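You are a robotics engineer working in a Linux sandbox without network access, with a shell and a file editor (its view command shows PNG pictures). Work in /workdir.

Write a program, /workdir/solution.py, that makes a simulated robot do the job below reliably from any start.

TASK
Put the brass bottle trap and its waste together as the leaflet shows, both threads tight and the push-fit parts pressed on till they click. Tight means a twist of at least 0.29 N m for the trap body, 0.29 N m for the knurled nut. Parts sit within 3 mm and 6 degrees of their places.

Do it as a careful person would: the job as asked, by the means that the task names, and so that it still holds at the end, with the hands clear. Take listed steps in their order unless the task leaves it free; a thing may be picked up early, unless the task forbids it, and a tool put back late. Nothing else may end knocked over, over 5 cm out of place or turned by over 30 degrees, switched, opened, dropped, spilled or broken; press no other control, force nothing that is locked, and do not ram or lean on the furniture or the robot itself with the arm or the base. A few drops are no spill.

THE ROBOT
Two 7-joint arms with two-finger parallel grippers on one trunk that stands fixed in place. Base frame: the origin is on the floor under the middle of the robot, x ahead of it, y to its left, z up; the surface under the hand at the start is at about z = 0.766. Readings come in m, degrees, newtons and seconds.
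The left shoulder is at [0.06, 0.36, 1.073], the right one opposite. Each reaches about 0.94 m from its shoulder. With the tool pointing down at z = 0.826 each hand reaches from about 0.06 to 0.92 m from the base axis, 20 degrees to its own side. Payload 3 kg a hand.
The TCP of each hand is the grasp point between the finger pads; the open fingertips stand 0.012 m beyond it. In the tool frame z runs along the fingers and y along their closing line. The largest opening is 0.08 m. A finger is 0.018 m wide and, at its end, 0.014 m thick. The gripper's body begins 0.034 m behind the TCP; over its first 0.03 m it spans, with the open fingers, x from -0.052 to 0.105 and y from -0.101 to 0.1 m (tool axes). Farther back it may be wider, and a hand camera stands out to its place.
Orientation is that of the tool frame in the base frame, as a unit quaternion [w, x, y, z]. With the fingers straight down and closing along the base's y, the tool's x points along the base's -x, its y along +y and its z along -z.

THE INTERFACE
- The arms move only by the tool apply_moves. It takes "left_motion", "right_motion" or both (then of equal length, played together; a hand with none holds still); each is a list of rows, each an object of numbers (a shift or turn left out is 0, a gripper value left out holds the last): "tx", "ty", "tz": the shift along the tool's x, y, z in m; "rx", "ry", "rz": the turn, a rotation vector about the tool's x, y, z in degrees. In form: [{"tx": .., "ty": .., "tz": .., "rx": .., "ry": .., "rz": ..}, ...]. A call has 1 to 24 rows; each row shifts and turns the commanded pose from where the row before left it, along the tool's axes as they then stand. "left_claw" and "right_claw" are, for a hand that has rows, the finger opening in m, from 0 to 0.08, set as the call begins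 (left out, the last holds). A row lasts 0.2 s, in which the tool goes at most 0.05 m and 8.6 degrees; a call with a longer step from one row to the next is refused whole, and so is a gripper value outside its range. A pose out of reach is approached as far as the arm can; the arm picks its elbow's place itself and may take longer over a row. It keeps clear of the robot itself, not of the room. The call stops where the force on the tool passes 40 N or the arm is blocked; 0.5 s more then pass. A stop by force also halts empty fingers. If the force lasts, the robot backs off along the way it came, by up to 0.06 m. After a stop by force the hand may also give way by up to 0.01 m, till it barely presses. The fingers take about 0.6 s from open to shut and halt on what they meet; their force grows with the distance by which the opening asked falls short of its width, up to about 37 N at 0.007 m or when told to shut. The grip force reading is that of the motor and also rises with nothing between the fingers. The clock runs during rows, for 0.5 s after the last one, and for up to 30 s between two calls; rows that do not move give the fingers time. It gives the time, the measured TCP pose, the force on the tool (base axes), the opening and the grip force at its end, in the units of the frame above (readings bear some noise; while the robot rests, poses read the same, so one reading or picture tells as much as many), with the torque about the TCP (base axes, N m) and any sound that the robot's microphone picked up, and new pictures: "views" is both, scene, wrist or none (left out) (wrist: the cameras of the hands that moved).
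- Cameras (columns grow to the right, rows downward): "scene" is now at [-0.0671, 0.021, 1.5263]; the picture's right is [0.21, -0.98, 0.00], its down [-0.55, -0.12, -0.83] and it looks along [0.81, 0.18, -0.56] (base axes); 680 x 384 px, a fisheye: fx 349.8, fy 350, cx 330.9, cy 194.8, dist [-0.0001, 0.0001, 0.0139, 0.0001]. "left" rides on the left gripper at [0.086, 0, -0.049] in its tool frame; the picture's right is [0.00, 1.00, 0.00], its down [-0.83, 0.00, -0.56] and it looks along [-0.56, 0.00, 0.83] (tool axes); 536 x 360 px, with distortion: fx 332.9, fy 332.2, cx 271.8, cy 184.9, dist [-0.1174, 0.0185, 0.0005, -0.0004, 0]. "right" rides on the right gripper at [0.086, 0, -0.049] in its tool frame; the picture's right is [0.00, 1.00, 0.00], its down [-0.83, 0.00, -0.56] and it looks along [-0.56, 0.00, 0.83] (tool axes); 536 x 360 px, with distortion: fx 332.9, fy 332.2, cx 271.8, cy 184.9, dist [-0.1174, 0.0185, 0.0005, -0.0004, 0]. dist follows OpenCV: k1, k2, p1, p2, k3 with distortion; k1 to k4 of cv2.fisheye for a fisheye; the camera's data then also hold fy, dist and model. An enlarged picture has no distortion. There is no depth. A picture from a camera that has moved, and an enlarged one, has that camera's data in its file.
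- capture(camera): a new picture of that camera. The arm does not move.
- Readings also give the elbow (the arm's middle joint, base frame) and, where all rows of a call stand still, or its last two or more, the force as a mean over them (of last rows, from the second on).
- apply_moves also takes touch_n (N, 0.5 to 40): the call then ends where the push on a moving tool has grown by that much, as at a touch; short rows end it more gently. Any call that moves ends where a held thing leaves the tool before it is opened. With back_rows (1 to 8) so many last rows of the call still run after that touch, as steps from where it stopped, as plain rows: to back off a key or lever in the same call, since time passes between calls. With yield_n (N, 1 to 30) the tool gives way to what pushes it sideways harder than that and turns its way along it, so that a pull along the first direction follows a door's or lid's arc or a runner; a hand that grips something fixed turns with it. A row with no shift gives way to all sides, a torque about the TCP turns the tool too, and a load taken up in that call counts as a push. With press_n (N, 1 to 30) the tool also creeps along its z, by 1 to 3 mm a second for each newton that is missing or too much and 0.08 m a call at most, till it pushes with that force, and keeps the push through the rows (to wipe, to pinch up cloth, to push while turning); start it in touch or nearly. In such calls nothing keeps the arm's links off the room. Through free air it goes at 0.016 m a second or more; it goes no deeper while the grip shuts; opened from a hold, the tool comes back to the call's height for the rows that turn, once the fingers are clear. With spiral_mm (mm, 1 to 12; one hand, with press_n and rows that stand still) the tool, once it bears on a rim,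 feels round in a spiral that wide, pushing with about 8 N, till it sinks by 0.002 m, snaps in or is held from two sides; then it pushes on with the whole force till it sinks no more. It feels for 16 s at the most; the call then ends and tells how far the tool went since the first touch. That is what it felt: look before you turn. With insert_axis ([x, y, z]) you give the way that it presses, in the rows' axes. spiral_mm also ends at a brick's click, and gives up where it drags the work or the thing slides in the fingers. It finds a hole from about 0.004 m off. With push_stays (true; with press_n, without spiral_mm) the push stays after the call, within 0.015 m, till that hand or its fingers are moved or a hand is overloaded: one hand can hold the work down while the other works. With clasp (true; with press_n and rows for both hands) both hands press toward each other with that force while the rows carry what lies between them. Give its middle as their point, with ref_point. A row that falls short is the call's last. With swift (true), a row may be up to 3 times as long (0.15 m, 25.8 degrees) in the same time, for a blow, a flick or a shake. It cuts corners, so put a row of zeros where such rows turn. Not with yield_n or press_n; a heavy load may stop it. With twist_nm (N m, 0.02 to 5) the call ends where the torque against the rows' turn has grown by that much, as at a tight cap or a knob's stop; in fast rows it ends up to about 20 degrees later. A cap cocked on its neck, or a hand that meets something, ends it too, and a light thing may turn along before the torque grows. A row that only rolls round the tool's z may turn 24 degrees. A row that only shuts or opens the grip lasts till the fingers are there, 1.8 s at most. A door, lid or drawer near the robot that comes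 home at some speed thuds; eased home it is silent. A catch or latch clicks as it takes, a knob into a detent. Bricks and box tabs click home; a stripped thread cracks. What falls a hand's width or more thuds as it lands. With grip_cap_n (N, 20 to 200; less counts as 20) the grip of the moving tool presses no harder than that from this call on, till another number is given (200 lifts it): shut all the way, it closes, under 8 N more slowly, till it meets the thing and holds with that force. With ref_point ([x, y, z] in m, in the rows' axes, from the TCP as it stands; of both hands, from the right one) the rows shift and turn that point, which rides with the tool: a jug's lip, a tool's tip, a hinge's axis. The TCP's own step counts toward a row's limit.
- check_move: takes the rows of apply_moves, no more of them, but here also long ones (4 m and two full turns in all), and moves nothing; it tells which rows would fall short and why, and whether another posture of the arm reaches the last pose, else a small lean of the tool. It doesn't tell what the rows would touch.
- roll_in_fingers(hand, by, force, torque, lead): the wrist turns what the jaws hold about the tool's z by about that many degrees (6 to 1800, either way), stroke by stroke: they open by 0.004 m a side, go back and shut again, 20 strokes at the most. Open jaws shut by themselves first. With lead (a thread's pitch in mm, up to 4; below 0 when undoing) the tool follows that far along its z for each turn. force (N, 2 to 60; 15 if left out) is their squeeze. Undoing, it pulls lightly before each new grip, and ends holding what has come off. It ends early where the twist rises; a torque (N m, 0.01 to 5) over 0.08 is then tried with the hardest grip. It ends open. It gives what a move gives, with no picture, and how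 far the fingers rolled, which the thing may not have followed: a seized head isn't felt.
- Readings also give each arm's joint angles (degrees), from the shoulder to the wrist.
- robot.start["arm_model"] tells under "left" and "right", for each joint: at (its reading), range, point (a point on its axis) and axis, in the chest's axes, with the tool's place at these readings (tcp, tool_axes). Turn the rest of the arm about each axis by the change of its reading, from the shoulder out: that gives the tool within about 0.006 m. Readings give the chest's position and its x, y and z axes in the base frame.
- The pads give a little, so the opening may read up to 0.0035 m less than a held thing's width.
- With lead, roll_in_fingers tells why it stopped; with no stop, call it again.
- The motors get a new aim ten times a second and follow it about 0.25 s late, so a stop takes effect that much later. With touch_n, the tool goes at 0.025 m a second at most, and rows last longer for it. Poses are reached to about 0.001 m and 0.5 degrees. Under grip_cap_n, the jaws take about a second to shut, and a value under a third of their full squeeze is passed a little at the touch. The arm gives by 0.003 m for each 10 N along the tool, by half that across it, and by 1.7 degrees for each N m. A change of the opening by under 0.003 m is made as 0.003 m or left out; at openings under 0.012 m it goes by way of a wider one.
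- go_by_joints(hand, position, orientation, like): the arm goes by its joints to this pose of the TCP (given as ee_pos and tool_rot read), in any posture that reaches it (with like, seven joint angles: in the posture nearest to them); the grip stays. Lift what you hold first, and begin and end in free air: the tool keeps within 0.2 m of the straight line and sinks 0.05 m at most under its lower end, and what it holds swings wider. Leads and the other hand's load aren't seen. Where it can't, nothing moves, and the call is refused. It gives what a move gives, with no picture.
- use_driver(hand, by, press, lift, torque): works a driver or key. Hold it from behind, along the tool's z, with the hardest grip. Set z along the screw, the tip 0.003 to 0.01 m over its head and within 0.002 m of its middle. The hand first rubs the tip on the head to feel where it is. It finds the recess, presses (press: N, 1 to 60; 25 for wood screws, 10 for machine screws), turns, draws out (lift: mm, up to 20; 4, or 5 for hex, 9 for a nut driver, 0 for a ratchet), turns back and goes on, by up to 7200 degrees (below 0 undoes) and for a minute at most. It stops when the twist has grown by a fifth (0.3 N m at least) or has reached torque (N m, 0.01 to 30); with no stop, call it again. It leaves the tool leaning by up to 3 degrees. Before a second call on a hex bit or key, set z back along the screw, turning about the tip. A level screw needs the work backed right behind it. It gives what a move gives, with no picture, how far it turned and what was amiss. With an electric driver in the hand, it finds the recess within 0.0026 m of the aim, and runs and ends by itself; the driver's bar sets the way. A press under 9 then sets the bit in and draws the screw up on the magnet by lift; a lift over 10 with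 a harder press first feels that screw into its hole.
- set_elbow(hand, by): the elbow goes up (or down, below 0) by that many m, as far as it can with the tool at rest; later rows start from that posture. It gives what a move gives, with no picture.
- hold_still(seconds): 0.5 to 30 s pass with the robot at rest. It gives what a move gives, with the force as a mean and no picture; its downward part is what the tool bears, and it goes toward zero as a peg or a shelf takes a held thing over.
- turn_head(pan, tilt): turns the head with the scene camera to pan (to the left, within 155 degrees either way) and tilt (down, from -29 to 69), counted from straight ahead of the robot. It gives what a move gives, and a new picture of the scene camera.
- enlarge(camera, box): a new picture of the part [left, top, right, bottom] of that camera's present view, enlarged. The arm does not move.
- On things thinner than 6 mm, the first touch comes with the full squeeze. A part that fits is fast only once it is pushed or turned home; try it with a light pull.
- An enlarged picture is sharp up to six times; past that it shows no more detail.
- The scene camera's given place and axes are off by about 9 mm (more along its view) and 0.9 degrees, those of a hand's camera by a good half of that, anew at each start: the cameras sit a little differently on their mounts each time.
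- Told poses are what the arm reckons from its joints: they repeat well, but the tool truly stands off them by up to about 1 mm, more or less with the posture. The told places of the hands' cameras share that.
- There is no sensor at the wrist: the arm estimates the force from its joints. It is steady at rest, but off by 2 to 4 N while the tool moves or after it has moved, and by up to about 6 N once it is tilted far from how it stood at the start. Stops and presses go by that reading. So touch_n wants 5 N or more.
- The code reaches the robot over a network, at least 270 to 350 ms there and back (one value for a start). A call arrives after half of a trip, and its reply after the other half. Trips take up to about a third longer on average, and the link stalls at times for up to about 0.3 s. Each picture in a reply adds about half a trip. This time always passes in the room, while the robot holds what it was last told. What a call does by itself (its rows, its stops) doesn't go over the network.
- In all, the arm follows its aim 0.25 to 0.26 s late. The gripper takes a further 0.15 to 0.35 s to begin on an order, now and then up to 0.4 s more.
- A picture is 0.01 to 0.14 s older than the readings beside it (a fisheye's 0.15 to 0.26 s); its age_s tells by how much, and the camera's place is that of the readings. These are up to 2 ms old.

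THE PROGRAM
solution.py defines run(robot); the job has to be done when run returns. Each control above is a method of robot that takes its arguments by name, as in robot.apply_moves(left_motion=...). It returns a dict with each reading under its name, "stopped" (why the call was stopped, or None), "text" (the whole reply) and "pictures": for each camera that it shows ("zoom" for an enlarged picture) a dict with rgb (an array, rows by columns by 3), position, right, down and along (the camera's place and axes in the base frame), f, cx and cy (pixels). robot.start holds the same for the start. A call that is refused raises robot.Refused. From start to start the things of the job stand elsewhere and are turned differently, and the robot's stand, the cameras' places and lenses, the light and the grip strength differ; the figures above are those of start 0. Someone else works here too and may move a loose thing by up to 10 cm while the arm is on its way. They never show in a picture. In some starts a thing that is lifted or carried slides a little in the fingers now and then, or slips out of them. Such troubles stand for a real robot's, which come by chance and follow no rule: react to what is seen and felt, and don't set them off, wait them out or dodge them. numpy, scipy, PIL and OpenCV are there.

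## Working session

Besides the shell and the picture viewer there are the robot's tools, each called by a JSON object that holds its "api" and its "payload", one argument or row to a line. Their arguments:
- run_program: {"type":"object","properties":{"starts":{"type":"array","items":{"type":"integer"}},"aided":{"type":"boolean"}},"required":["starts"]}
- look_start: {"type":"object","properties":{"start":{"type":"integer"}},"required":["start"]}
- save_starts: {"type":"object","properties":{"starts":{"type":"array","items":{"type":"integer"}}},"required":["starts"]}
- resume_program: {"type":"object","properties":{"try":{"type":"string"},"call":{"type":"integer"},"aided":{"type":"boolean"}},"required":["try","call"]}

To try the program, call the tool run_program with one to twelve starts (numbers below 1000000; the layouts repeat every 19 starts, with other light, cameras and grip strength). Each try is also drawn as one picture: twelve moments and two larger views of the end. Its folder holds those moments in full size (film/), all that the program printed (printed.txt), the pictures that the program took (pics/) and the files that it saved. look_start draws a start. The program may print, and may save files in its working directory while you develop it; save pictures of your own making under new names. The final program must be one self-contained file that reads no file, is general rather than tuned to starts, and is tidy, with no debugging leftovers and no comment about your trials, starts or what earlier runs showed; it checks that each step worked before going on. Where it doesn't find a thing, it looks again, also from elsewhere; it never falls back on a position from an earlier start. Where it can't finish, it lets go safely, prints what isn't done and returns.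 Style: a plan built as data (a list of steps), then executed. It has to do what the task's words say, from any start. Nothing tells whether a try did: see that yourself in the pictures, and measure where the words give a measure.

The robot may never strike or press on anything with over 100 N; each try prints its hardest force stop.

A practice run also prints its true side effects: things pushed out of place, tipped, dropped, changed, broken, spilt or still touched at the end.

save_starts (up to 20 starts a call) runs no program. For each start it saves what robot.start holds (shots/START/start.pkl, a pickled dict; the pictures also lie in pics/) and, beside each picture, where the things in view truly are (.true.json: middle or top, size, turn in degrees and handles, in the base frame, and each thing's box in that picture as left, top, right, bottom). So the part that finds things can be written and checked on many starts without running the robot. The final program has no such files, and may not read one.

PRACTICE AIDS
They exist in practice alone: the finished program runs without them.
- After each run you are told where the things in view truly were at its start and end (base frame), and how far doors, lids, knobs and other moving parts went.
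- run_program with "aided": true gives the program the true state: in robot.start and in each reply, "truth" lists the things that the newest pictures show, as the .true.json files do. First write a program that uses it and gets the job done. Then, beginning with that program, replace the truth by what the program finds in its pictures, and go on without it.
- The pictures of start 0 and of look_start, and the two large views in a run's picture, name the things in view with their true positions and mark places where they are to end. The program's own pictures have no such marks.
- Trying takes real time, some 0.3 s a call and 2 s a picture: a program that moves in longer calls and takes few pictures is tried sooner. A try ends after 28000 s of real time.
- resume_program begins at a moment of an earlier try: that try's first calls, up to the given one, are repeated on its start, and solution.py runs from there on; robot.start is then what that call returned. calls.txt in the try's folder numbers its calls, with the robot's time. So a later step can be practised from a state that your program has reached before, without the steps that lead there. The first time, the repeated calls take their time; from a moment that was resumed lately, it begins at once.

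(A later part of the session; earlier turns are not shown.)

```bash
cd /workdir; cat src/d_room.py src/e_hand.py
```

```text
# ---------------------------------------------------------------- the room and the arms

COUNTER_HEIGHT = 0.766
# In the kit's frame: the origin is on the board under the bottle, x points at the leaflet.
COUNTER = Block((-355, 350), (-385, 900), (-800, -9))
BOARD = Block((-100, 210), (-370, 210), (-9, 0))
LEAFLET = Block((0, 100), (-370, 50), (0, 320)), shift(X * 0.0945) @ turn(Y * 21.3)
JUG = Turned([(0, 0), (62, 0), (62, 138), (0, 138)]), shift([0.272, 0.24, 0])
KEEP_OUT = [
    Block((-90, 350), (228, 900), (-9, 38)),       # small toiletries beside the board
    Block((-150, 350), (295, 900), (-9, 60)),
    Block((100, 350), (300, 900), (-9, 275)),      # tall bottles
    Block((250, 350), (-385, 900), (-9, 140)),     # glasses behind the board
    Block((190, 350), (-24, 900), (535, 1500)),    # wall cupboard
    Block((350, 900), (-900, 900), (-800, 1500)),  # walls
    Block((-900, 900), (-900, -685), (-800, 1500))]
TRUNK = Block((-300, 110), (-170, 170), (0, 1650))

# In the tool's frame.
FINGERTIP = 0.012
HAND_BODY = np.vstack([block.skin(0.013) for block in (
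    Block((-22, 22), (-102, 102), (-100, -34)), Block((-32, 32), (-65, 65), (-105, -50)),
    Block((-52, -32), (-18, 18), (-100, -48)), Block((66, 106), (-20, 20), (-69, -30)))])


def fingers(opening):
    """The two fingers at an opening, as solids in the tool's frame."""
    return [(block, turn(Z * side) @ shift(Y * opening / 2)) for side in (0, 180) for block in (
        Block((-9, 9), (0, 15.5), (3, 12)), Block((-9, 9), (0, 20), (-8, 3)),
        Block((-10.5, 10.5), (0, 27), (-34, -8)))]


def hand_balls(opening, load=None):
    """The hand and what it holds, as points in the tool's frame with a margin for each."""
    groups = [(HAND_BODY, 4 * MM)]
    groups += [(apply(pose, block.skin(0.01)), MM / 2) for block, pose in fingers(opening)]
    if load:
        groups += [(apply(pose, shape.skin(0.012)), 2 * MM) for shape, pose in load[0].solids(load[1])]
    return (np.vstack([points for points, _ in groups]),
            np.concatenate([np.full(len(points), margin) for points, margin in groups]))


class Room:
    """Where the kit and its parts are, and what the arms have to keep clear of."""

    def __init__(self, kit):
        self.kit = kit
        self.loose = {}
        self.fitted = {BOTTLE: np.eye(4)}

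    def pose_of(self, part):
        return self.kit @ self.fitted[part] if part in self.fitted else self.loose[part]

    def on_axis(self, height, heading=0.0):
        """The pose of an upright part on the trap's axis, with its foot at a height in mm."""
        return self.kit @ shift(Z * height * MM) @ turn(Z * heading)

    def height_of(self, pose):
        return (pose[2, 3] - self.kit[2, 3]) / MM

    def heading_of(self, pose):
        return heading_of(self.kit[:3, :3].T @ pose[:3, 0])

    def stack(self, but=None):
        return [solid for part in self.fitted if part is not but
                for solid in part.solids(self.pose_of(part))]

    def ground(self, points):
        """The points on the stand, the board or the counter that lie under these points."""
        local = apply(inverse(self.kit), points)
        local[..., 2] = COUNTER.high[2]
        for block in (BOARD, STAND):
            over = ((local > block.low) & (local < block.high))[..., :2].all(axis=-1)
            local[..., 2] = np.where(over, block.high[2], local[..., 2])
        return apply(self.kit, local)

    def spots(self):
        """A grid of the places where a loose part can be."""
        local = np.mgrid[-0.34:0.22:0.004, -0.38:0.33:0.004, 0:1].reshape(3, -1).T
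        block, pose = LEAFLET
        return self.ground(apply(self.kit, local[block.distance(apply(inverse(pose), local)) > 0.008]))

    def solids(self, snug):
        """All solids, each with whether the hand may come close to it."""
        yield from ((block, self.kit, True) for block in (COUNTER, BOARD))
        yield from ((block, self.kit, False) for block in KEEP_OUT)
        yield from ((shape, self.kit @ pose, False) for shape, pose in (LEAFLET, JUG))
        yield TRUNK, np.eye(4), False
        for part in (*self.fitted, *self.loose):
            yield from ((*solid, part in snug) for solid in part.solids(self.pose_of(part)))

    def clearance(self, points, margins, snug=()):
        """The least free gap round each set of balls; close work counts only where it touches."""
        least = np.full(points.shape[:-2], 0.1)
        centres = points.mean(axis=-2)
        reach = (np.linalg.norm(points - centres[..., None, :], axis=-1) + margins).max(axis=-1)
        for shape, pose, close in self.solids(snug):
            near = shape.distance(apply(inverse(pose), centres)) < reach + 0.05
            gaps = (shape.distance(apply(inverse(pose), points[near])) - margins).min(axis=-1)
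            least[near] = np.minimum(least[near], np.where(close & (gaps >= 0), 0.1, gaps))
        return least

    def hand_clearance(self, poses, balls, snug=()):
        """The least free gap round a hand in each of the poses."""
        points = balls[0] @ np.swapaxes(poses[..., :3, :3], -1, -2) + poses[..., None, :3, 3]
        return self.clearance(points, balls[1], snug)

    def gaps(self, arm, postures, balls):
        """The least free gap round an arm and its hand in each posture."""
        tools = arm.forward(postures.reshape(-1, 7))[0].reshape(*postures.shape[:-1], 4, 4)
        return np.minimum(self.hand_clearance(tools, balls), self.clearance(arm.balls(postures), arm.RADII))


class Arm:
    """The kinematics of one arm, for many postures (rows of joint angles) at once."""

    RADII = np.array([75, 75, 75, 70, 60, 50, 70, 65, 65, 65, 58]) * MM
    EASY = np.array([15, 10, 0, 105, 0, 65, -20])

    def __init__(self, model, chest):
        self.zero = np.array(model["at"])
        self.low, self.high = np.array(model["range"]).T
        self.points = apply(chest, np.array(model["point"]))
        self.axes = unit(np.array(model["axis"])) @ chest[:3, :3].T
        self.tool = shift(model["tcp"])
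        self.tool[:3, :3] = Rotation.from_matrix(np.array(model["tool_axes"]).T).as_matrix()
        self.tool = chest @ self.tool
        spread = np.array([60, 45, 75, 45, 120, 55, 130]) * np.random.default_rng(0).uniform(-1, 1, (24, 7))
        spread[:3, :6], spread[:3, 6] = 0, (-110, 0, 80)
        self.seeds = self.EASY + spread

    def forward(self, joints):
        """The tool's pose, and a point on and the direction of each joint's axis."""
        turned, moved = np.eye(3) * np.ones((len(joints), 1, 1)), np.zeros((len(joints), 3))
        points, axes = [], []
        for point, axis, angle in zip(self.points, self.axes, (joints - self.zero).T):
            points.append(turned @ point + moved)
            axes.append(turned @ axis)
            turned = turned @ Rotation.from_rotvec(angle[:, None] * axis, degrees=True).as_matrix()
            moved = points[-1] - turned @ point
        chain = np.eye(4) * np.ones((len(joints), 1, 1))
        chain[:, :3, :3], chain[:, :3, 3] = turned, moved
        return chain @ self.tool, np.stack(points, axis=1), np.stack(axes, axis=1)

    def solve(self, goals, joints, rounds):
        """The postures nearest to the given ones that reach the goals, and whether they do."""
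        for _ in range(rounds):
            tools, points, axes = self.forward(joints)
            turns = Rotation.from_matrix(goals[:, :3, :3] @ np.swapaxes(tools[:, :3, :3], 1, 2))
            misses = np.c_[goals[:, :3, 3] - tools[:, :3, 3], turns.as_rotvec() / 4]
            slopes = np.concatenate([np.cross(axes, tools[:, None, :3, 3] - points), axes / 4], axis=2)
            weights = np.linalg.solve(np.swapaxes(slopes, 1, 2) @ slopes + 3e-4 * np.eye(6), misses[..., None])
            steps = np.degrees(slopes @ weights)[..., 0]
            steps /= np.maximum(1, abs(steps).max(axis=1, keepdims=True) / 17)
            joints = np.clip(joints + steps, self.low, self.high)
        return joints, np.linalg.norm(misses, axis=1) < MM

    def follow(self, paths, joints, rounds=14):
        """The postures along each path of poses, and whether the whole path is reached."""
        postures, reached = [], True
        for goals in np.swapaxes(paths, 0, 1):
            joints, there = self.solve(goals, joints, 14 if postures else rounds)
            postures.append(joints)
            reached = reached & there
        return np.stack(postures, axis=1), reached

    def play(self, postures):
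        """How far the joints stay from their stops."""
        return np.minimum(postures - self.low, self.high - postures).min(axis=-1)

    def balls(self, postures):
        """The middles of the balls of RADII that cover the links from the elbow on."""
        tools, points, axes = self.forward(postures.reshape(-1, 7))
        elbow, wrist, side, back = points[:, 3], points[:, 4], axes[:, 5], -tools[:, :3, 2]
        up = axes[:, 4] * np.sign(((elbow - wrist) * axes[:, 4]).sum(axis=1, keepdims=True))
        balls = [points[:, 2], elbow + 0.04 * axes[:, 3], elbow - 0.04 * axes[:, 3], wrist + 0.25 * up,
                 wrist + 0.17 * up + 0.05 * side, wrist + 0.09 * up + 0.08 * side, wrist + 0.075 * side,
                 wrist - 0.01 * side, *(tools[:, :3, 3] + back * way for way in (0.232, 0.167, 0.125))]
        return np.stack(balls, axis=1).reshape(*postures.shape[:-1], -1, 3)


@dataclass
class Option:
    """A way of doing something: the tool's poses, its cost and, once solved, the first posture."""
    cost: float
    path: list
    joints: np.ndarray = None


def best_option(room, arm, options, balls, snug=(), limit=np.inf):
    """The cheapest option under the limit that the arm can follow with room to spare, or None."""
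    options = [option for option in options if option.cost < limit]
    if not options:
        return None
    paths = np.array([option.path for option in options])
    gaps = room.hand_clearance(paths, balls, snug).min(axis=1)
    costs = np.array([option.cost for option in options]) + 2.5 * np.clip(1 - gaps / 0.02, 0, 1) ** 2
    order = [i for i in np.argsort(costs) if gaps[i] >= 0]
    best = None
    while order and costs[order[0]] < limit:
        batch, order = np.repeat(order[:8], len(arm.seeds)), order[8:]
        seeds = np.resize(arm.seeds, (len(batch), 7))
        postures, reached = arm.follow(paths[batch], seeds, rounds=35)
        play = arm.play(postures).min(axis=1)
        gap = room.clearance(arm.balls(postures), arm.RADII).min(axis=1)
        totals = (costs[batch] + 3 * np.clip(1 - play / 30, 0, 1) + 1.5 * np.clip(1 - gap / 0.04, 0, 1)
                  + (((postures - arm.EASY) / (arm.high - arm.low)) ** 2).sum(axis=2).mean(axis=1))
        smooth = abs(np.diff(postures[..., :6], axis=1)).max(axis=(1, 2), initial=0) < 50
        totals[~(reached & smooth & (play > 8) & (gap > 0))] = np.inf
        i = totals.argmin()
        if totals[i] < limit:
            limit = totals[i]
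            best = Option(limit, options[batch[i]].path, postures[i, 0])
    return best


def clear_routes(room, arm, joints, start, goal, goal_joints, balls):
    """Routes between two poses, the lowest first: straight up, across by joints, straight down.

    A route is given as the two ends of its crossing and the posture at the second one.
    """
    low = min(start[2, 3], goal[2, 3])
    lifts = np.array([[-back * room.kit[:3, 0] + Z * max(0, low + rise - end[2, 3]) for end in (start, goal)]
                      for back in (0, 0.08) for rise in (0, 0.03, 0.06, 0.1, 0.15, 0.2, 0.26, 0.32)])
    legs, usable = [], True
    for end, posture, ways in ((start, joints, lifts[:, 0]), (goal, goal_joints, lifts[:, 1])):
        paths = np.array([[shift(way * share) @ end for share in np.linspace(0, 1, 5)] for way in ways])
        postures, reached = arm.follow(paths, np.tile(posture, (len(ways), 1)))
        usable = usable & reached & (arm.play(postures[:, -1]) > min(8, arm.play(posture) - 1))
        legs.append(postures)
    crossing = np.linspace(legs[0][:, -1], legs[1][:, -1], 22, axis=1)
    postures = np.concatenate([legs[0], crossing, legs[1][:, ::-1]], axis=1)
    gaps = room.gaps(arm, postures, balls)
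    wanted = np.minimum(0.015, np.linspace(gaps[:, 0], gaps[:, -1], gaps.shape[1], axis=1) - 2 * MM)
    wanted[:, :5], wanted[:, -5:] = np.minimum(0.002, gaps[:, :1] - MM), np.minimum(0.002, gaps[:, -1:] - MM)
    usable = usable & (gaps > np.minimum(wanted, 0.004)).all(axis=1)
    order = np.argsort(np.maximum(wanted - gaps, 0).max(axis=1), kind="stable")
    return [(shift(lifts[i, 0]) @ start, shift(lifts[i, 1]) @ goal, legs[1][i, -1]) for i in order if usable[i]]


# ---------------------------------------------------------------- cameras and hands

ROW = "tx", "ty", "tz", "rx", "ry", "rz"


class Camera:
    def __init__(self, robot, name):
        self.robot, self.name = robot, name
        self.lens = robot.start["pictures"][name]
        image = self.lens["rgb"] + 3.0
        self.grey = np.percentile(image[..., 2] / image[..., 0], 70)
        self.correction = np.eye(4)

    def look(self, pose, points):
        """An enlarged picture of the points, from the camera at a pose."""
        local = apply(inverse(pose), points)
        across = np.hypot(local[:, :1], local[:, 1:2]) + 1e-9
        reach = np.minimum(np.arctan2(across, local[:, 2:]), 1.2)
        if self.lens["model"] != "fisheye":
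            reach = reach + reach ** 3 / 4
        pixels = [self.lens["cx"], self.lens["cy"]] + self.lens["f"] * reach * local[:, :2] / across
        size = np.array(self.lens["rgb"].shape[1::-1])
        low = np.clip(pixels.min(axis=0), 0, size - 60)
        high = np.clip(pixels.max(axis=0), low + 60, size)
        reply = self.robot.enlarge(camera=self.name, box=[int(edge) for edge in (*low, *high)])
        return View(reply["pictures"]["zoom"], self.correction, self.grey)


class Hand:
    """One arm with its gripper and camera. It keeps track of the pose last asked of it."""

    def __init__(self, robot, side, sounds):
        self.robot, self.side, self.sounds, self.reply = robot, side, sounds, robot.start
        chest = shift(robot.start["chest position"])
        chest[:3, :3] = np.array(robot.start["chest axes"]).T
        self.arm = Arm(robot.start["arm_model"][side], chest)
        self.camera = Camera(robot, side)
        self.mount = inverse(self.measured) @ camera_pose(self.camera.lens)
        self.rest = tool_pose([0.33, 0.43 if side == "left" else -0.43, 1.08])
        self.pose = self.measured
        self.opening = self.reading("gripper_width")
        self.load = None

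    def reading(self, name):
        return np.array(self.reply[f"{self.side}_{name}"], float)

    @property
    def measured(self):
        pose = shift(self.reading("ee_pos"))
        pose[:3, :3] = Rotation.from_quat(np.roll(self.reading("tool_rot"), -1)).as_matrix()
        return pose

    @property
    def joints(self):
        return self.reading("joint angles")

    def solids(self):
        """The fingers, and the part between them, as things that hide others."""
        held = self.load[0].solids(self.load[1]) if self.load else []
        return [(shape, self.measured @ pose) for shape, pose in fingers(self.reading("gripper_width")) + held]

    def balls(self):
        return hand_balls(self.reading("gripper_width"), self.load)

    def look(self, centres, radius):
        """An enlarged picture of one or more points and what lies within a radius of them."""
        camera = self.measured @ self.mount
        around = radius * circle(1, 0.3) @ camera[:3, :3].T
        return self.camera.look(camera, np.vstack([centre + around for centre in np.atleast_2d(centres)]))

    def note(self, reply, goal):
        """Take in the reply to a move. Tells whether a guard ended it; other stops are trouble."""
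        self.reply, stop = reply, reply["stopped"] or ""
        self.sounds += [line for line in reply["text"].splitlines() if line.startswith("heard")]
        way, measured = goal[:3, 3] - self.pose[:3, 3], self.measured
        if "row's line" in stop and way.any():
            goal = shift(unit(way) * (unit(way) @ (measured - goal)[:3, 3])) @ goal
        elif stop or np.linalg.norm((measured - goal)[:3, 3]) > 0.015:
            goal = measured
        self.pose = goal
        if self.load and ("left the tool" in stop or self.reading("gripper_width") < self.load[0].width * MM / 3):
            self.load = None
            raise Trouble("it slipped out of the fingers")
        if stop and "asked" not in stop:
            raise Trouble(f"the {self.side} hand was stopped: {stop}")
        return bool(stop)

    def play(self, poses, **options):
        """Go through the poses, one row each. Tells whether a guard ended the move."""
        for first in range(0, len(poses), 24):
            rows, goal = [], self.pose
            for pose in poses[first:first + 24]:
                step = inverse(goal) @ pose
                way, rotation = step[:3, 3].round(4), rotation_of(step).round(1)
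                rows.append(dict(zip(ROW, np.r_[way, rotation].tolist())))
                goal = goal @ shift(way) @ turn(rotation)
            if self.note(self.robot.apply_moves(**{f"{self.side}_motion": rows}, **options), goal):
                return True
        return False

    def glide(self, goal, step=0.04, **options):
        """Go straight to a pose, in rows of at most a step."""
        way, rotation = (goal - self.pose)[:3, 3], rotation_of(goal @ inverse(self.pose))
        count = int(max(np.linalg.norm(way) / step, np.linalg.norm(rotation) / 8)) + 1
        return self.play([shift(way * share) @ turn(rotation * share, self.pose[:3, 3]) @ self.pose
                          for share in np.arange(1, count + 1) / count], **options)

    def feel(self, goal, force, step=0.002):
        """Go toward a pose till something resists with a force. Tells whether something did."""
        before = None
        while self.glide(goal, step, touch_n=force):
            if before is not None and np.linalg.norm(self.measured[:3, 3] - before) < MM:
                return True
            before = self.measured[:3, 3]
        return False

    def swing_to(self, goal, joints):
        """Go to a pose by the joints."""
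        rotation = np.roll(Rotation.from_matrix(goal[:3, :3]).as_quat(), 1)
        self.note(self.robot.go_by_joints(hand=self.side, position=goal[:3, 3].tolist(),
                                          orientation=rotation.tolist(), like=joints.tolist()), goal)

    def open(self, width):
        self.load = None
        if abs(width - self.opening) > MM:
            self.opening = width
            self.play([self.pose], **{f"{self.side}_claw": float(width)})

    def shut(self, force=200):
        """Shut the fingers, and give the width of what they hold."""
        self.opening = 0.0
        self.play([self.pose], grip_cap_n=force, **{f"{self.side}_claw": 0.0})
        return float(self.reading("gripper_width"))
```

```bash
cd /workdir; cat src/f_job.py src/h_screw.py src/i_plan.py
```

```text
# ---------------------------------------------------------------- the work

GOOD_FIT = 0.48
HEAD_POSES = (0, 48), (25, 45), (-25, 45), (0, 32), (0, 62)
# Views of the bottle that tell a hand camera's error: yaw, shift toward the robot, height.
CALIBRATION_VIEWS = (0, 0.05, 0.215), (-60, 0, 0.165), (60, 0, 0.165), (0, 0, 0.12)
YAWS = range(-180, 180, 10)
HOVER = 35  # mm over the trap at which a held part is measured
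TILTS = 0, 15, -15, 30, -30, 45, -45, 60, -60, 68, -68, 78, -78, 90, -90


class Bench:
    """Getting about and finding things."""

    def __init__(self, robot):
        self.robot = robot
        self.sounds = []
        self.hands = [Hand(robot, side, self.sounds) for side in ("left", "right")]
        self.hand = self.hands[0]
        self.head = Camera(robot, "scene")
        self.head_pose = None
        self.room = None
        self.misses = []

    def choose(self, options, opening, snug=(), hands=None):
        """Make the hand that is best for one of the options the working one; give that option."""
        best = None
        for hand in hands or sorted(self.hands, key=lambda hand: hand is not self.hand):
            limit = best.cost - 0.4 if best else np.inf
            option = best_option(self.room, hand.arm, options, hand_balls(opening), snug, limit)
            if option:
                best, chosen = option, hand
        if best is None:
            raise Trouble("neither hand can get there")
        self.hand = chosen
        return best

    def cross(self, hand, goal, joints):
        """Take a hand to a pose by a clear route, if there is one."""
        routes = clear_routes(self.room, hand.arm, hand.joints, hand.pose, goal, joints, hand.balls())
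        for up, over, posture in routes[:4]:
            if not np.allclose(up, hand.pose):
                hand.glide(up)
            try:
                hand.swing_to(over, posture)
            except self.robot.Refused:
                continue
            if not np.allclose(over, goal):
                hand.glide(goal)
            return True
        return False

    def park(self, hand):
        if np.linalg.norm((hand.pose - hand.rest)[:3, 3]) < 0.01:
            return
        if self.room is None:
            hand.glide(hand.rest)
            return
        joints = hand.arm.solve(hand.rest[None], hand.arm.seeds[1:2], 40)[0][0]
        for _ in range(4):
            if self.cross(hand, hand.rest, joints):
                return
            self.edge_away(hand)
        raise Trouble(f"the {hand.side} hand finds no way back")

    def edge_away(self, hand):
        """Move a hand a little, whichever way gives it the most room."""
        paths = np.array([[shift(way * length) @ hand.pose for length in (0.02, 0.04)]
                          for way in (-hand.pose[:3, 2], Z, X, -X, Y, -Y)])
        postures, reached = hand.arm.follow(paths, np.tile(hand.joints, (len(paths), 1)))
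        gaps = self.room.gaps(hand.arm, postures, hand.balls()).min(axis=1)
        hand.glide(paths[np.where(reached, gaps, -1).argmax(), -1], touch_n=12)

    def park_both(self):
        for hand in self.hands:
            self.park(hand)

    def travel(self, option):
        """Take the working hand to the beginning of an option, with the other one out of the way."""
        self.park(self.hands[self.hand is self.hands[0]])
        if not self.cross(self.hand, option.path[0], option.joints):
            self.park(self.hand)
            if not self.cross(self.hand, option.path[0], option.joints):
                raise Trouble("there is no clear way")

    def look_down_on(self, point, radius, height=0.08, yaw=0):
        """A picture of a point from a hand that goes over it."""
        options = [Option(abs(wrapped(turned - yaw)) / 90 + abs(tilt) / 30,
                          [tool_pose(point, turned, tilt) @ shift(-Z * height)])
                   for turned in YAWS for tilt in (0, 20, -20)]
        self.travel(self.choose(options, 0.08))
        return self.hand.look(point, radius)

    def find_kit(self):
        """Find the bottle in its stand with the head camera."""
        self.park_both()
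        spots = np.mgrid[0.25:1.0:0.006, -0.7:0.7:0.006, 0:1].reshape(3, -1).T
        spots[:, 2] = COUNTER_HEIGHT - COUNTER.high[2]
        for pan, tilt in HEAD_POSES:
            self.turn_head(pan, tilt)
            view = self.head.look(self.head_pose, apply(self.head_pose, circle(1, 0.3) * 0.48 + Z))
            for score, pose in scan(view, BOTTLE, spots, view.coloured("brass"))[:1]:
                if score > 0.4:
                    self.room = Room(shift(pose[:3, 3]) @ turn(Z * ((heading_of(pose[:3, 0]) + 45) % 90 - 45)))
                    return
        raise Trouble("the bottle is nowhere to be seen")

    def turn_head(self, pan, tilt):
        reply = self.robot.turn_head(pan=float(pan), tilt=float(tilt))
        self.head_pose = camera_pose(reply["pictures"]["scene"])

    def measure_kit(self):
        """Measure the bottle's place and each hand camera's error; the height comes from a touch."""
        for hand in self.hands[::-1]:
            views = [self.view_bottle(hand, *where) for where in CALIBRATION_VIEWS]
            for span in (0.02, 0.004):
                self.calibrate_from(hand, views, span)
        lift = self.touch_bottle()
        self.room.kit = shift(Z * lift) @ self.room.kit
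        for hand in self.hands:
            hand.camera.correction = shift(hand.mount[:3, :3].T @ Z * -lift) @ hand.camera.correction

    def view_bottle(self, hand, yaw, back, height):
        room = self.room
        inward = unit(apply(inverse(room.kit), hand.arm.points[0]) * [1, 1, 0])
        options = [Option(abs(turned) / 60 + pull / 0.04,
                          [room.kit @ tool_pose(Z * height - X * back + inward * pull, yaw + turned)])
                   for turned in (0, 20, -20) for pull in (0, 0.02, 0.04, 0.06)]
        self.travel(self.choose(options, 0.08, hands=[hand]))
        view = hand.look(BOTTLE.middle(room.kit), 0.065 + back)
        if back:
            score, room.kit = fit(view, BOTTLE, room.kit, level(back))
            if score < 0.3:
                raise Trouble("the hand camera does not see the bottle")
        return view

    def calibrate_from(self, hand, views, span):
        room, sightings, headings = self.room, [], []
        middle = BOTTLE.middle(room.kit)
        for view in views:
            view.camera = view.told @ hand.camera.correction
            freedoms = level(span) + [slide(unit(middle - view.eye), 0.7 * span), swing(Z, 2)]
            _, pose = fit(view, BOTTLE, room.kit, freedoms)
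            sightings.append((view.told, apply(inverse(view.camera), BOTTLE.middle(pose))))
            headings.append(heading_of(pose[:3, 0]))
        correction, point, miss = calibrate(sightings, middle)
        if miss > span:
            raise Trouble("the views of the bottle disagree")
        hand.camera.correction = shift(hand.mount[:3, :3].T @ Z * (point - middle)[2]) @ correction
        room.kit = shift([*point[:2], room.kit[2, 3]]) @ turn(Z * np.median(headings))

    def touch_bottle(self):
        """Feel the bottle's rim with the fingertips; tell how much higher it is than thought."""
        rim = BOTTLE.shape.height + FINGERTIP
        options = [Option(abs(yaw) / 90, [self.room.kit @ tool_pose(Z * (rim + 0.02), yaw)]) for yaw in YAWS]
        self.travel(self.choose(options, 0.03))
        self.hand.open(0.03)
        above = self.hand.pose
        touched = self.hand.feel(shift(-Z * 0.045) @ above, 6)
        height = self.hand.measured[2, 3] - 0.4 * MM
        self.hand.glide(above)
        if not touched:
            raise Trouble("the bottle's rim was not felt")
        return height - rim - self.room.kit[2, 3]

    def find_parts(self):
        self.survey(self.overview(), LOOSE_PARTS)

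    def overview(self):
        """The head camera's pictures of the four quarters of the work place, set right by the bottle."""
        self.park_both()
        spots = self.room.spots()[::7]
        way = spots.mean(axis=0) - self.head_pose[:3, 3]
        self.turn_head(heading_of(way), 90 - np.degrees(np.arccos(-unit(way)[2])))
        offsets = (spots - self.room.kit[:3, 3] + [0.06, 0.025, 0])[:, :2]
        quarters = [spots[(offsets * side > -0.06).all(axis=1)] for side in itertools.product((1, -1), repeat=2)]
        views = [self.head.look(self.head_pose, np.vstack([quarter, quarter + Z * 0.1])) for quarter in quarters]
        score, pose = fit(views[0], BOTTLE, self.room.kit, level(0.05), self.room.stack(but=BOTTLE))
        for view in views if score > 0.35 else ():
            view.camera = shift((self.room.kit - pose)[:3, 3]) @ view.camera
        return views

    def survey(self, views, parts):
        """Note where the parts are: the best fits go first, and no two share a place in a picture."""
        room, hits, spots = self.room, [], self.room.spots()
        free = {view: np.ones(view.rgb.shape[:2], np.uint8) for view in views}
        for view in views:
            view.blank(free[view], [(part.shape, room.pose_of(part)) for part in room.fitted])
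            for part in parts:
                room.loose.pop(part, None)
                mask = view.coloured(part.colour) * free[view]
                for score, pose in scan(view, part, spots + Z * part.pedestal * MM, mask):
                    score -= 0.15 * sum(other is part and agree(part, pose, missed, 0.02, 35)
                                        for other, missed in self.misses)
                    hits.append((view, part, score, pose))
        for view, part, score, pose in sorted(hits, key=lambda hit: -evidence(*hit)):
            skin = apply(pose, part.shape.skin(0.005))
            if score > 0.33 and part not in room.loose and view.share(free[view], skin) > 0.5:
                room.loose[part] = pose
                for other in views:
                    other.blank(free[other], part.solids(pose))

    def find(self, part):
        """Look for a part with the head camera and, failing that, with the hands all round."""
        alike = [other for other in LOOSE_PARTS if other.colour == part.colour and other not in self.room.fitted]
        self.survey(self.overview(), alike)
        for x, y, yaw in (0.05, -0.08, 70), (0.05, 0.1, -70), (0, -0.26, 0), (-0.2, -0.2, 0), (-0.2, 0.15, 0):
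            if part in self.room.loose:
                return
            known = dict(self.room.loose)
            view = self.look_down_on(apply(self.room.kit, np.array([x, y, 0])), 0.3, 0.28, yaw)
            self.survey([view], [part])
            self.room.loose.update(known)
        if part not in self.room.loose:
            raise Trouble("it is nowhere to be seen")

    def examine(self, part):
        """Fit a loose part anew in a close picture; forget its place if it is not there."""
        room, hand = self.room, self.hand
        guess = room.loose.pop(part)
        view = hand.look(part.middle(guess), part.shape.reach + 0.025 + 0.02 * bool(part.extras))
        blockers = hand.solids() + room.stack()
        hits = [fit(view, part, guess, lying_freely(part, guess, 0.02), blockers)]
        if hits[0][0] < GOOD_FIT + 0.07 or part.extras:
            spots = room.spots() + Z * part.pedestal * MM
            spots = spots[np.linalg.norm((spots - part.middle(guess))[:, :2], axis=1) < 0.04]
            hits += [fit(view, part, pose, lying_freely(part, pose, 0.004), blockers)
                     for _, pose in scan(view, part, spots, view.coloured(part.colour))[:3]]
        hit = max(hits, key=lambda hit: evidence(view, part, *hit, blockers))
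        depth = slide(unit(part.middle(hit[1]) - view.eye), 0.014)
        free = fit(view, part, hit[1], level(0.003) + [depth] + leaning(8), blockers)
        score, pose = hit if agree(part, hit[1], free[1], 0.0035, 4) else better(hit, free)
        if score < GOOD_FIT or any(np.linalg.norm(other.middle(place) - part.middle(pose)) < 0.02
                                   for other, place in room.loose.items()):
            self.misses.append((part, guess))
            return None
        room.loose[part] = pose
        return pose

    def locate_trap(self, view, part):
        """Set the trap's axis by a close picture: first by all of the trap, then by one of its parts."""
        room, pose = self.room, self.room.pose_of(part)
        others, hand = room.stack(but=part), self.hand.solids()
        trap = replace(part, extras=[(shape, inverse(pose) @ place) for shape, place in room.stack()])
        score, seen = fit(view, trap, pose, level(0.004), hand)
        if score > 0.33 + 0.025 * np.linalg.norm((seen - pose)[:3, 3]) / MM:
            score, closer = search(view, part, seen, level(0.0006), 1.2, hand + others, rounds=8)
            room.kit = shift(((closer if score > 0.4 else seen) - pose)[:3, 3]) @ room.kit


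PITCH = 2.0    # mm
TURNS = 3
TIGHT = 0.42   # N m: well over the twist asked, as the arm only estimates it
STIFF = 0.055  # N m by which the twist grows for each degree once the seal bears


class Plumber(Fitter):
    """Screwing the threaded parts tight."""

    def __init__(self, robot):
        super().__init__(robot)
        self.turned = {}

    def screw_tight(self, step):
        part, room = step.part, self.room
        self.turned.setdefault(part, 0.0)
        tool, span = self.take_up_strokes(step)
        hand, roll = self.hand, lean_of(tool) > 179

        def at(angle, turned):
            """The tool at an angle along its stroke, when the part has been turned so far."""
            height = part.seat + PITCH * max(0, TURNS - turned / 360)
            return room.on_axis(height, -angle) @ tool

        def sweep(first, last, per_row, driving):
            angles = np.linspace(first, last, int(abs(last - first) / per_row) + 2)[1:]
            hand.play([at(angle, self.turned[part] + driving * (angle - first)) for angle in angles])
            self.turned[part] += driving * (last - first)
            return last

        angle, twists = 0.0, [0.0]
        while not is_tight(twists) and len(twists) < 16:
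            if angle > span - 14:
                angle = sweep(angle, 0, 22 if roll else 8.3, False)
            if abs(hand.shut() / MM - part.width + 1) > 3:
                hand.open(opening_for(part, 10))
                raise Trouble("the fingers do not get hold of it")
            free = 360 * TURNS - 6 - self.turned[part]
            if free > 3:
                angle = sweep(angle, min(span, angle + free), 12 if roll else 8.3, True)
                hand.open(opening_for(part, 10))
            else:
                angle = sweep(angle, angle + 2 + (TIGHT + 0.08 - max(0, twists[-1])) / STIFF, 2, True)
                twists.append(self.let_go_and_weigh(part))
        if not roll:
            sweep(angle, 0, 8.3, False)
        hand.glide(hand.pose @ shift(-Z * 0.05), 0.02)
        if not is_tight(twists):
            raise Trouble(f"the twist is only {twists[-1]:.2f} N m")
        self.check_thread(step)

    def let_go_and_weigh(self, part):
        """The twist that the fingers hold: the drop in the torque as they open."""
        hand = self.hand
        hand.play([hand.pose] * 3)
        held = hand.reading("moment")[2]
        hand.open(opening_for(part, 10))
        hand.play([hand.pose] * 3)
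        return held - hand.reading("moment")[2]

    def take_up_strokes(self, step):
        """Bring a hand round the part, at the beginning of the longest stroke that it can make.

        Gives the tool's pose there in the frame of the part, and the stroke's angle.
        """
        part, room = step.part, self.room
        height = part.seat + PITCH * max(0, TURNS - self.turned[part] / 360)
        room.fitted[part] = shift(Z * (height * MM - room.fitted[part][2, 3])) @ room.fitted[part]
        options = []
        for span, tilt, yaw in itertools.product(step.strokes, step.tilts, YAWS):
            tool = tool_pose(Z * step.grip * MM, yaw, tilt)
            tool = shift(-0.004 * tool[:3, 2] * [1, 1, 0]) @ tool
            arc = [room.on_axis(height, -angle) @ tool for angle in np.linspace(0, span, 7)]
            options.append(Option(250 / span + abs(tilt - step.tilts[0]) / 30, [arc[0] @ shift(-Z * 0.05), *arc]))
        option = self.choose(options, opening_for(part, 10), room.fitted)
        self.travel(option)
        tool = inverse(room.on_axis(height)) @ option.path[1]
        span = 6 * -rotation_of(option.path[2] @ inverse(option.path[1]))[2]
        self.hand.open(opening_for(part, 10))
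        self.locate_trap(self.hand.look(part.middle(room.pose_of(part)), part.shape.reach + 0.03), part)
        if self.hand.feel(room.on_axis(height) @ tool, 8, 0.005):
            self.hand.glide(option.path[0])
            raise Trouble("the fingers met something on their way in")
        return tool, span

    def check_thread(self, step):
        """Check in a picture that the part has gone all the way down its thread."""
        part, room = step.part, self.room
        room.fitted[part] = seat = shift(Z * part.seat * MM) @ turn(Z * (step.heading or 0))
        pose = self.inspect(PutOn(part, step.onto, part.seat + 8, part.seat, part.seat))
        room.fitted.setdefault(part, seat)
        if pose is None or abs(room.height_of(pose) - part.seat) > 3:
            raise Trouble("it is not screwed home")


def is_tight(twists):
    """Whether the last twist was enough, or the fingers slip at one that is nearly so."""
    return twists[-1] >= TIGHT or len(twists) > 3 and min(twists[-3:]) > 0.33


# ---------------------------------------------------------------- the plan

@dataclass
class Prepare:
    words: str
    action: str

    def do(self, plumber):
        getattr(plumber, self.action)()


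@dataclass
class PutOn:
    """Put a part on the trap. The heights are those of its foot over the board, in mm."""
    part: Part
    onto: Part
    mouth: float            # where it first meets the trap if it is off the axis
    release: float          # how far it is carried down
    rest: float             # where it comes to rest
    click: bool = False
    heading: float = None

    @property
    def words(self):
        return f"put the {self.part.name} on the {self.onto.name}" + " till it clicks" * self.click

    def do(self, plumber):
        plumber.put_on(self)


@dataclass
class Screw:
    """Screw a part tight, gripped so many mm over its foot, with one of the tilts and strokes."""
    part: Part
    onto: Part
    grip: float
    tilts: tuple
    strokes: tuple
    heading: float = None

    @property
    def words(self):
        return f"screw the {self.part.name} tight"

    def do(self, plumber):
        plumber.screw_tight(self)


PLAN = [
    Prepare("find the bottle", "find_kit"),
    Prepare("measure the bottle's place", "measure_kit"),
    Prepare("find the parts", "find_parts"),
    PutOn(BLACK_SEAL, BOTTLE, mouth=83, release=81.5, rest=66),
    PutOn(BODY, BOTTLE, mouth=83, release=77, rest=77, heading=-80),
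    Screw(BODY, BOTTLE, grip=67, tilts=(0,), strokes=(180, 140, 100), heading=-90),
    PutOn(TUBE, BODY, mouth=137, release=93, rest=93),
    PutOn(WASHER, TUBE, mouth=203, release=166, rest=137),
    PutOn(NUT, TUBE, mouth=187, release=164, rest=134),
    Screw(NUT, BODY, grip=13, tilts=(-62, -72, -82), strokes=(100, 80, 60)),
    PutOn(WASTE, TUBE, mouth=203, release=187, rest=187, click=True),
    PutOn(WHITE_SEAL, WASTE, mouth=237, release=235.5, rest=231),
    PutOn(FLANGE, WASTE, mouth=237, release=225, rest=225, click=True),
    PutOn(CATCHER, FLANGE, mouth=243, release=225, rest=225),
    PutOn(DOME, CATCHER, mouth=261, release=251, rest=251, click=True),
    Prepare("take the hands clear", "park_both"),
]
LOOSE_PARTS = [step.part for step in PLAN if isinstance(step, PutOn)]
TRIES = 5


def attempt(plumber, step):
    """Do a step, again if need be. Tells whether it worked."""
    for _ in range(TRIES):
        try:
            step.do(plumber)
            return True
        except (Trouble, plumber.robot.Refused) as trouble:
            print(f"Trying to {step.words}: {trouble}")
        try:
            plumber.recover()
        except (Trouble, plumber.robot.Refused) as trouble:
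            print(f"Putting it back: {trouble}")
    return False


def run(robot):
    plumber = Plumber(robot)
    for index, step in enumerate(PLAN):
        if not attempt(plumber, step):
            attempt(plumber, PLAN[-1])
            print("Not done:", "; ".join(step.words for step in PLAN[index:-1] or [step]))
            return
    print("The trap is put together.")
```

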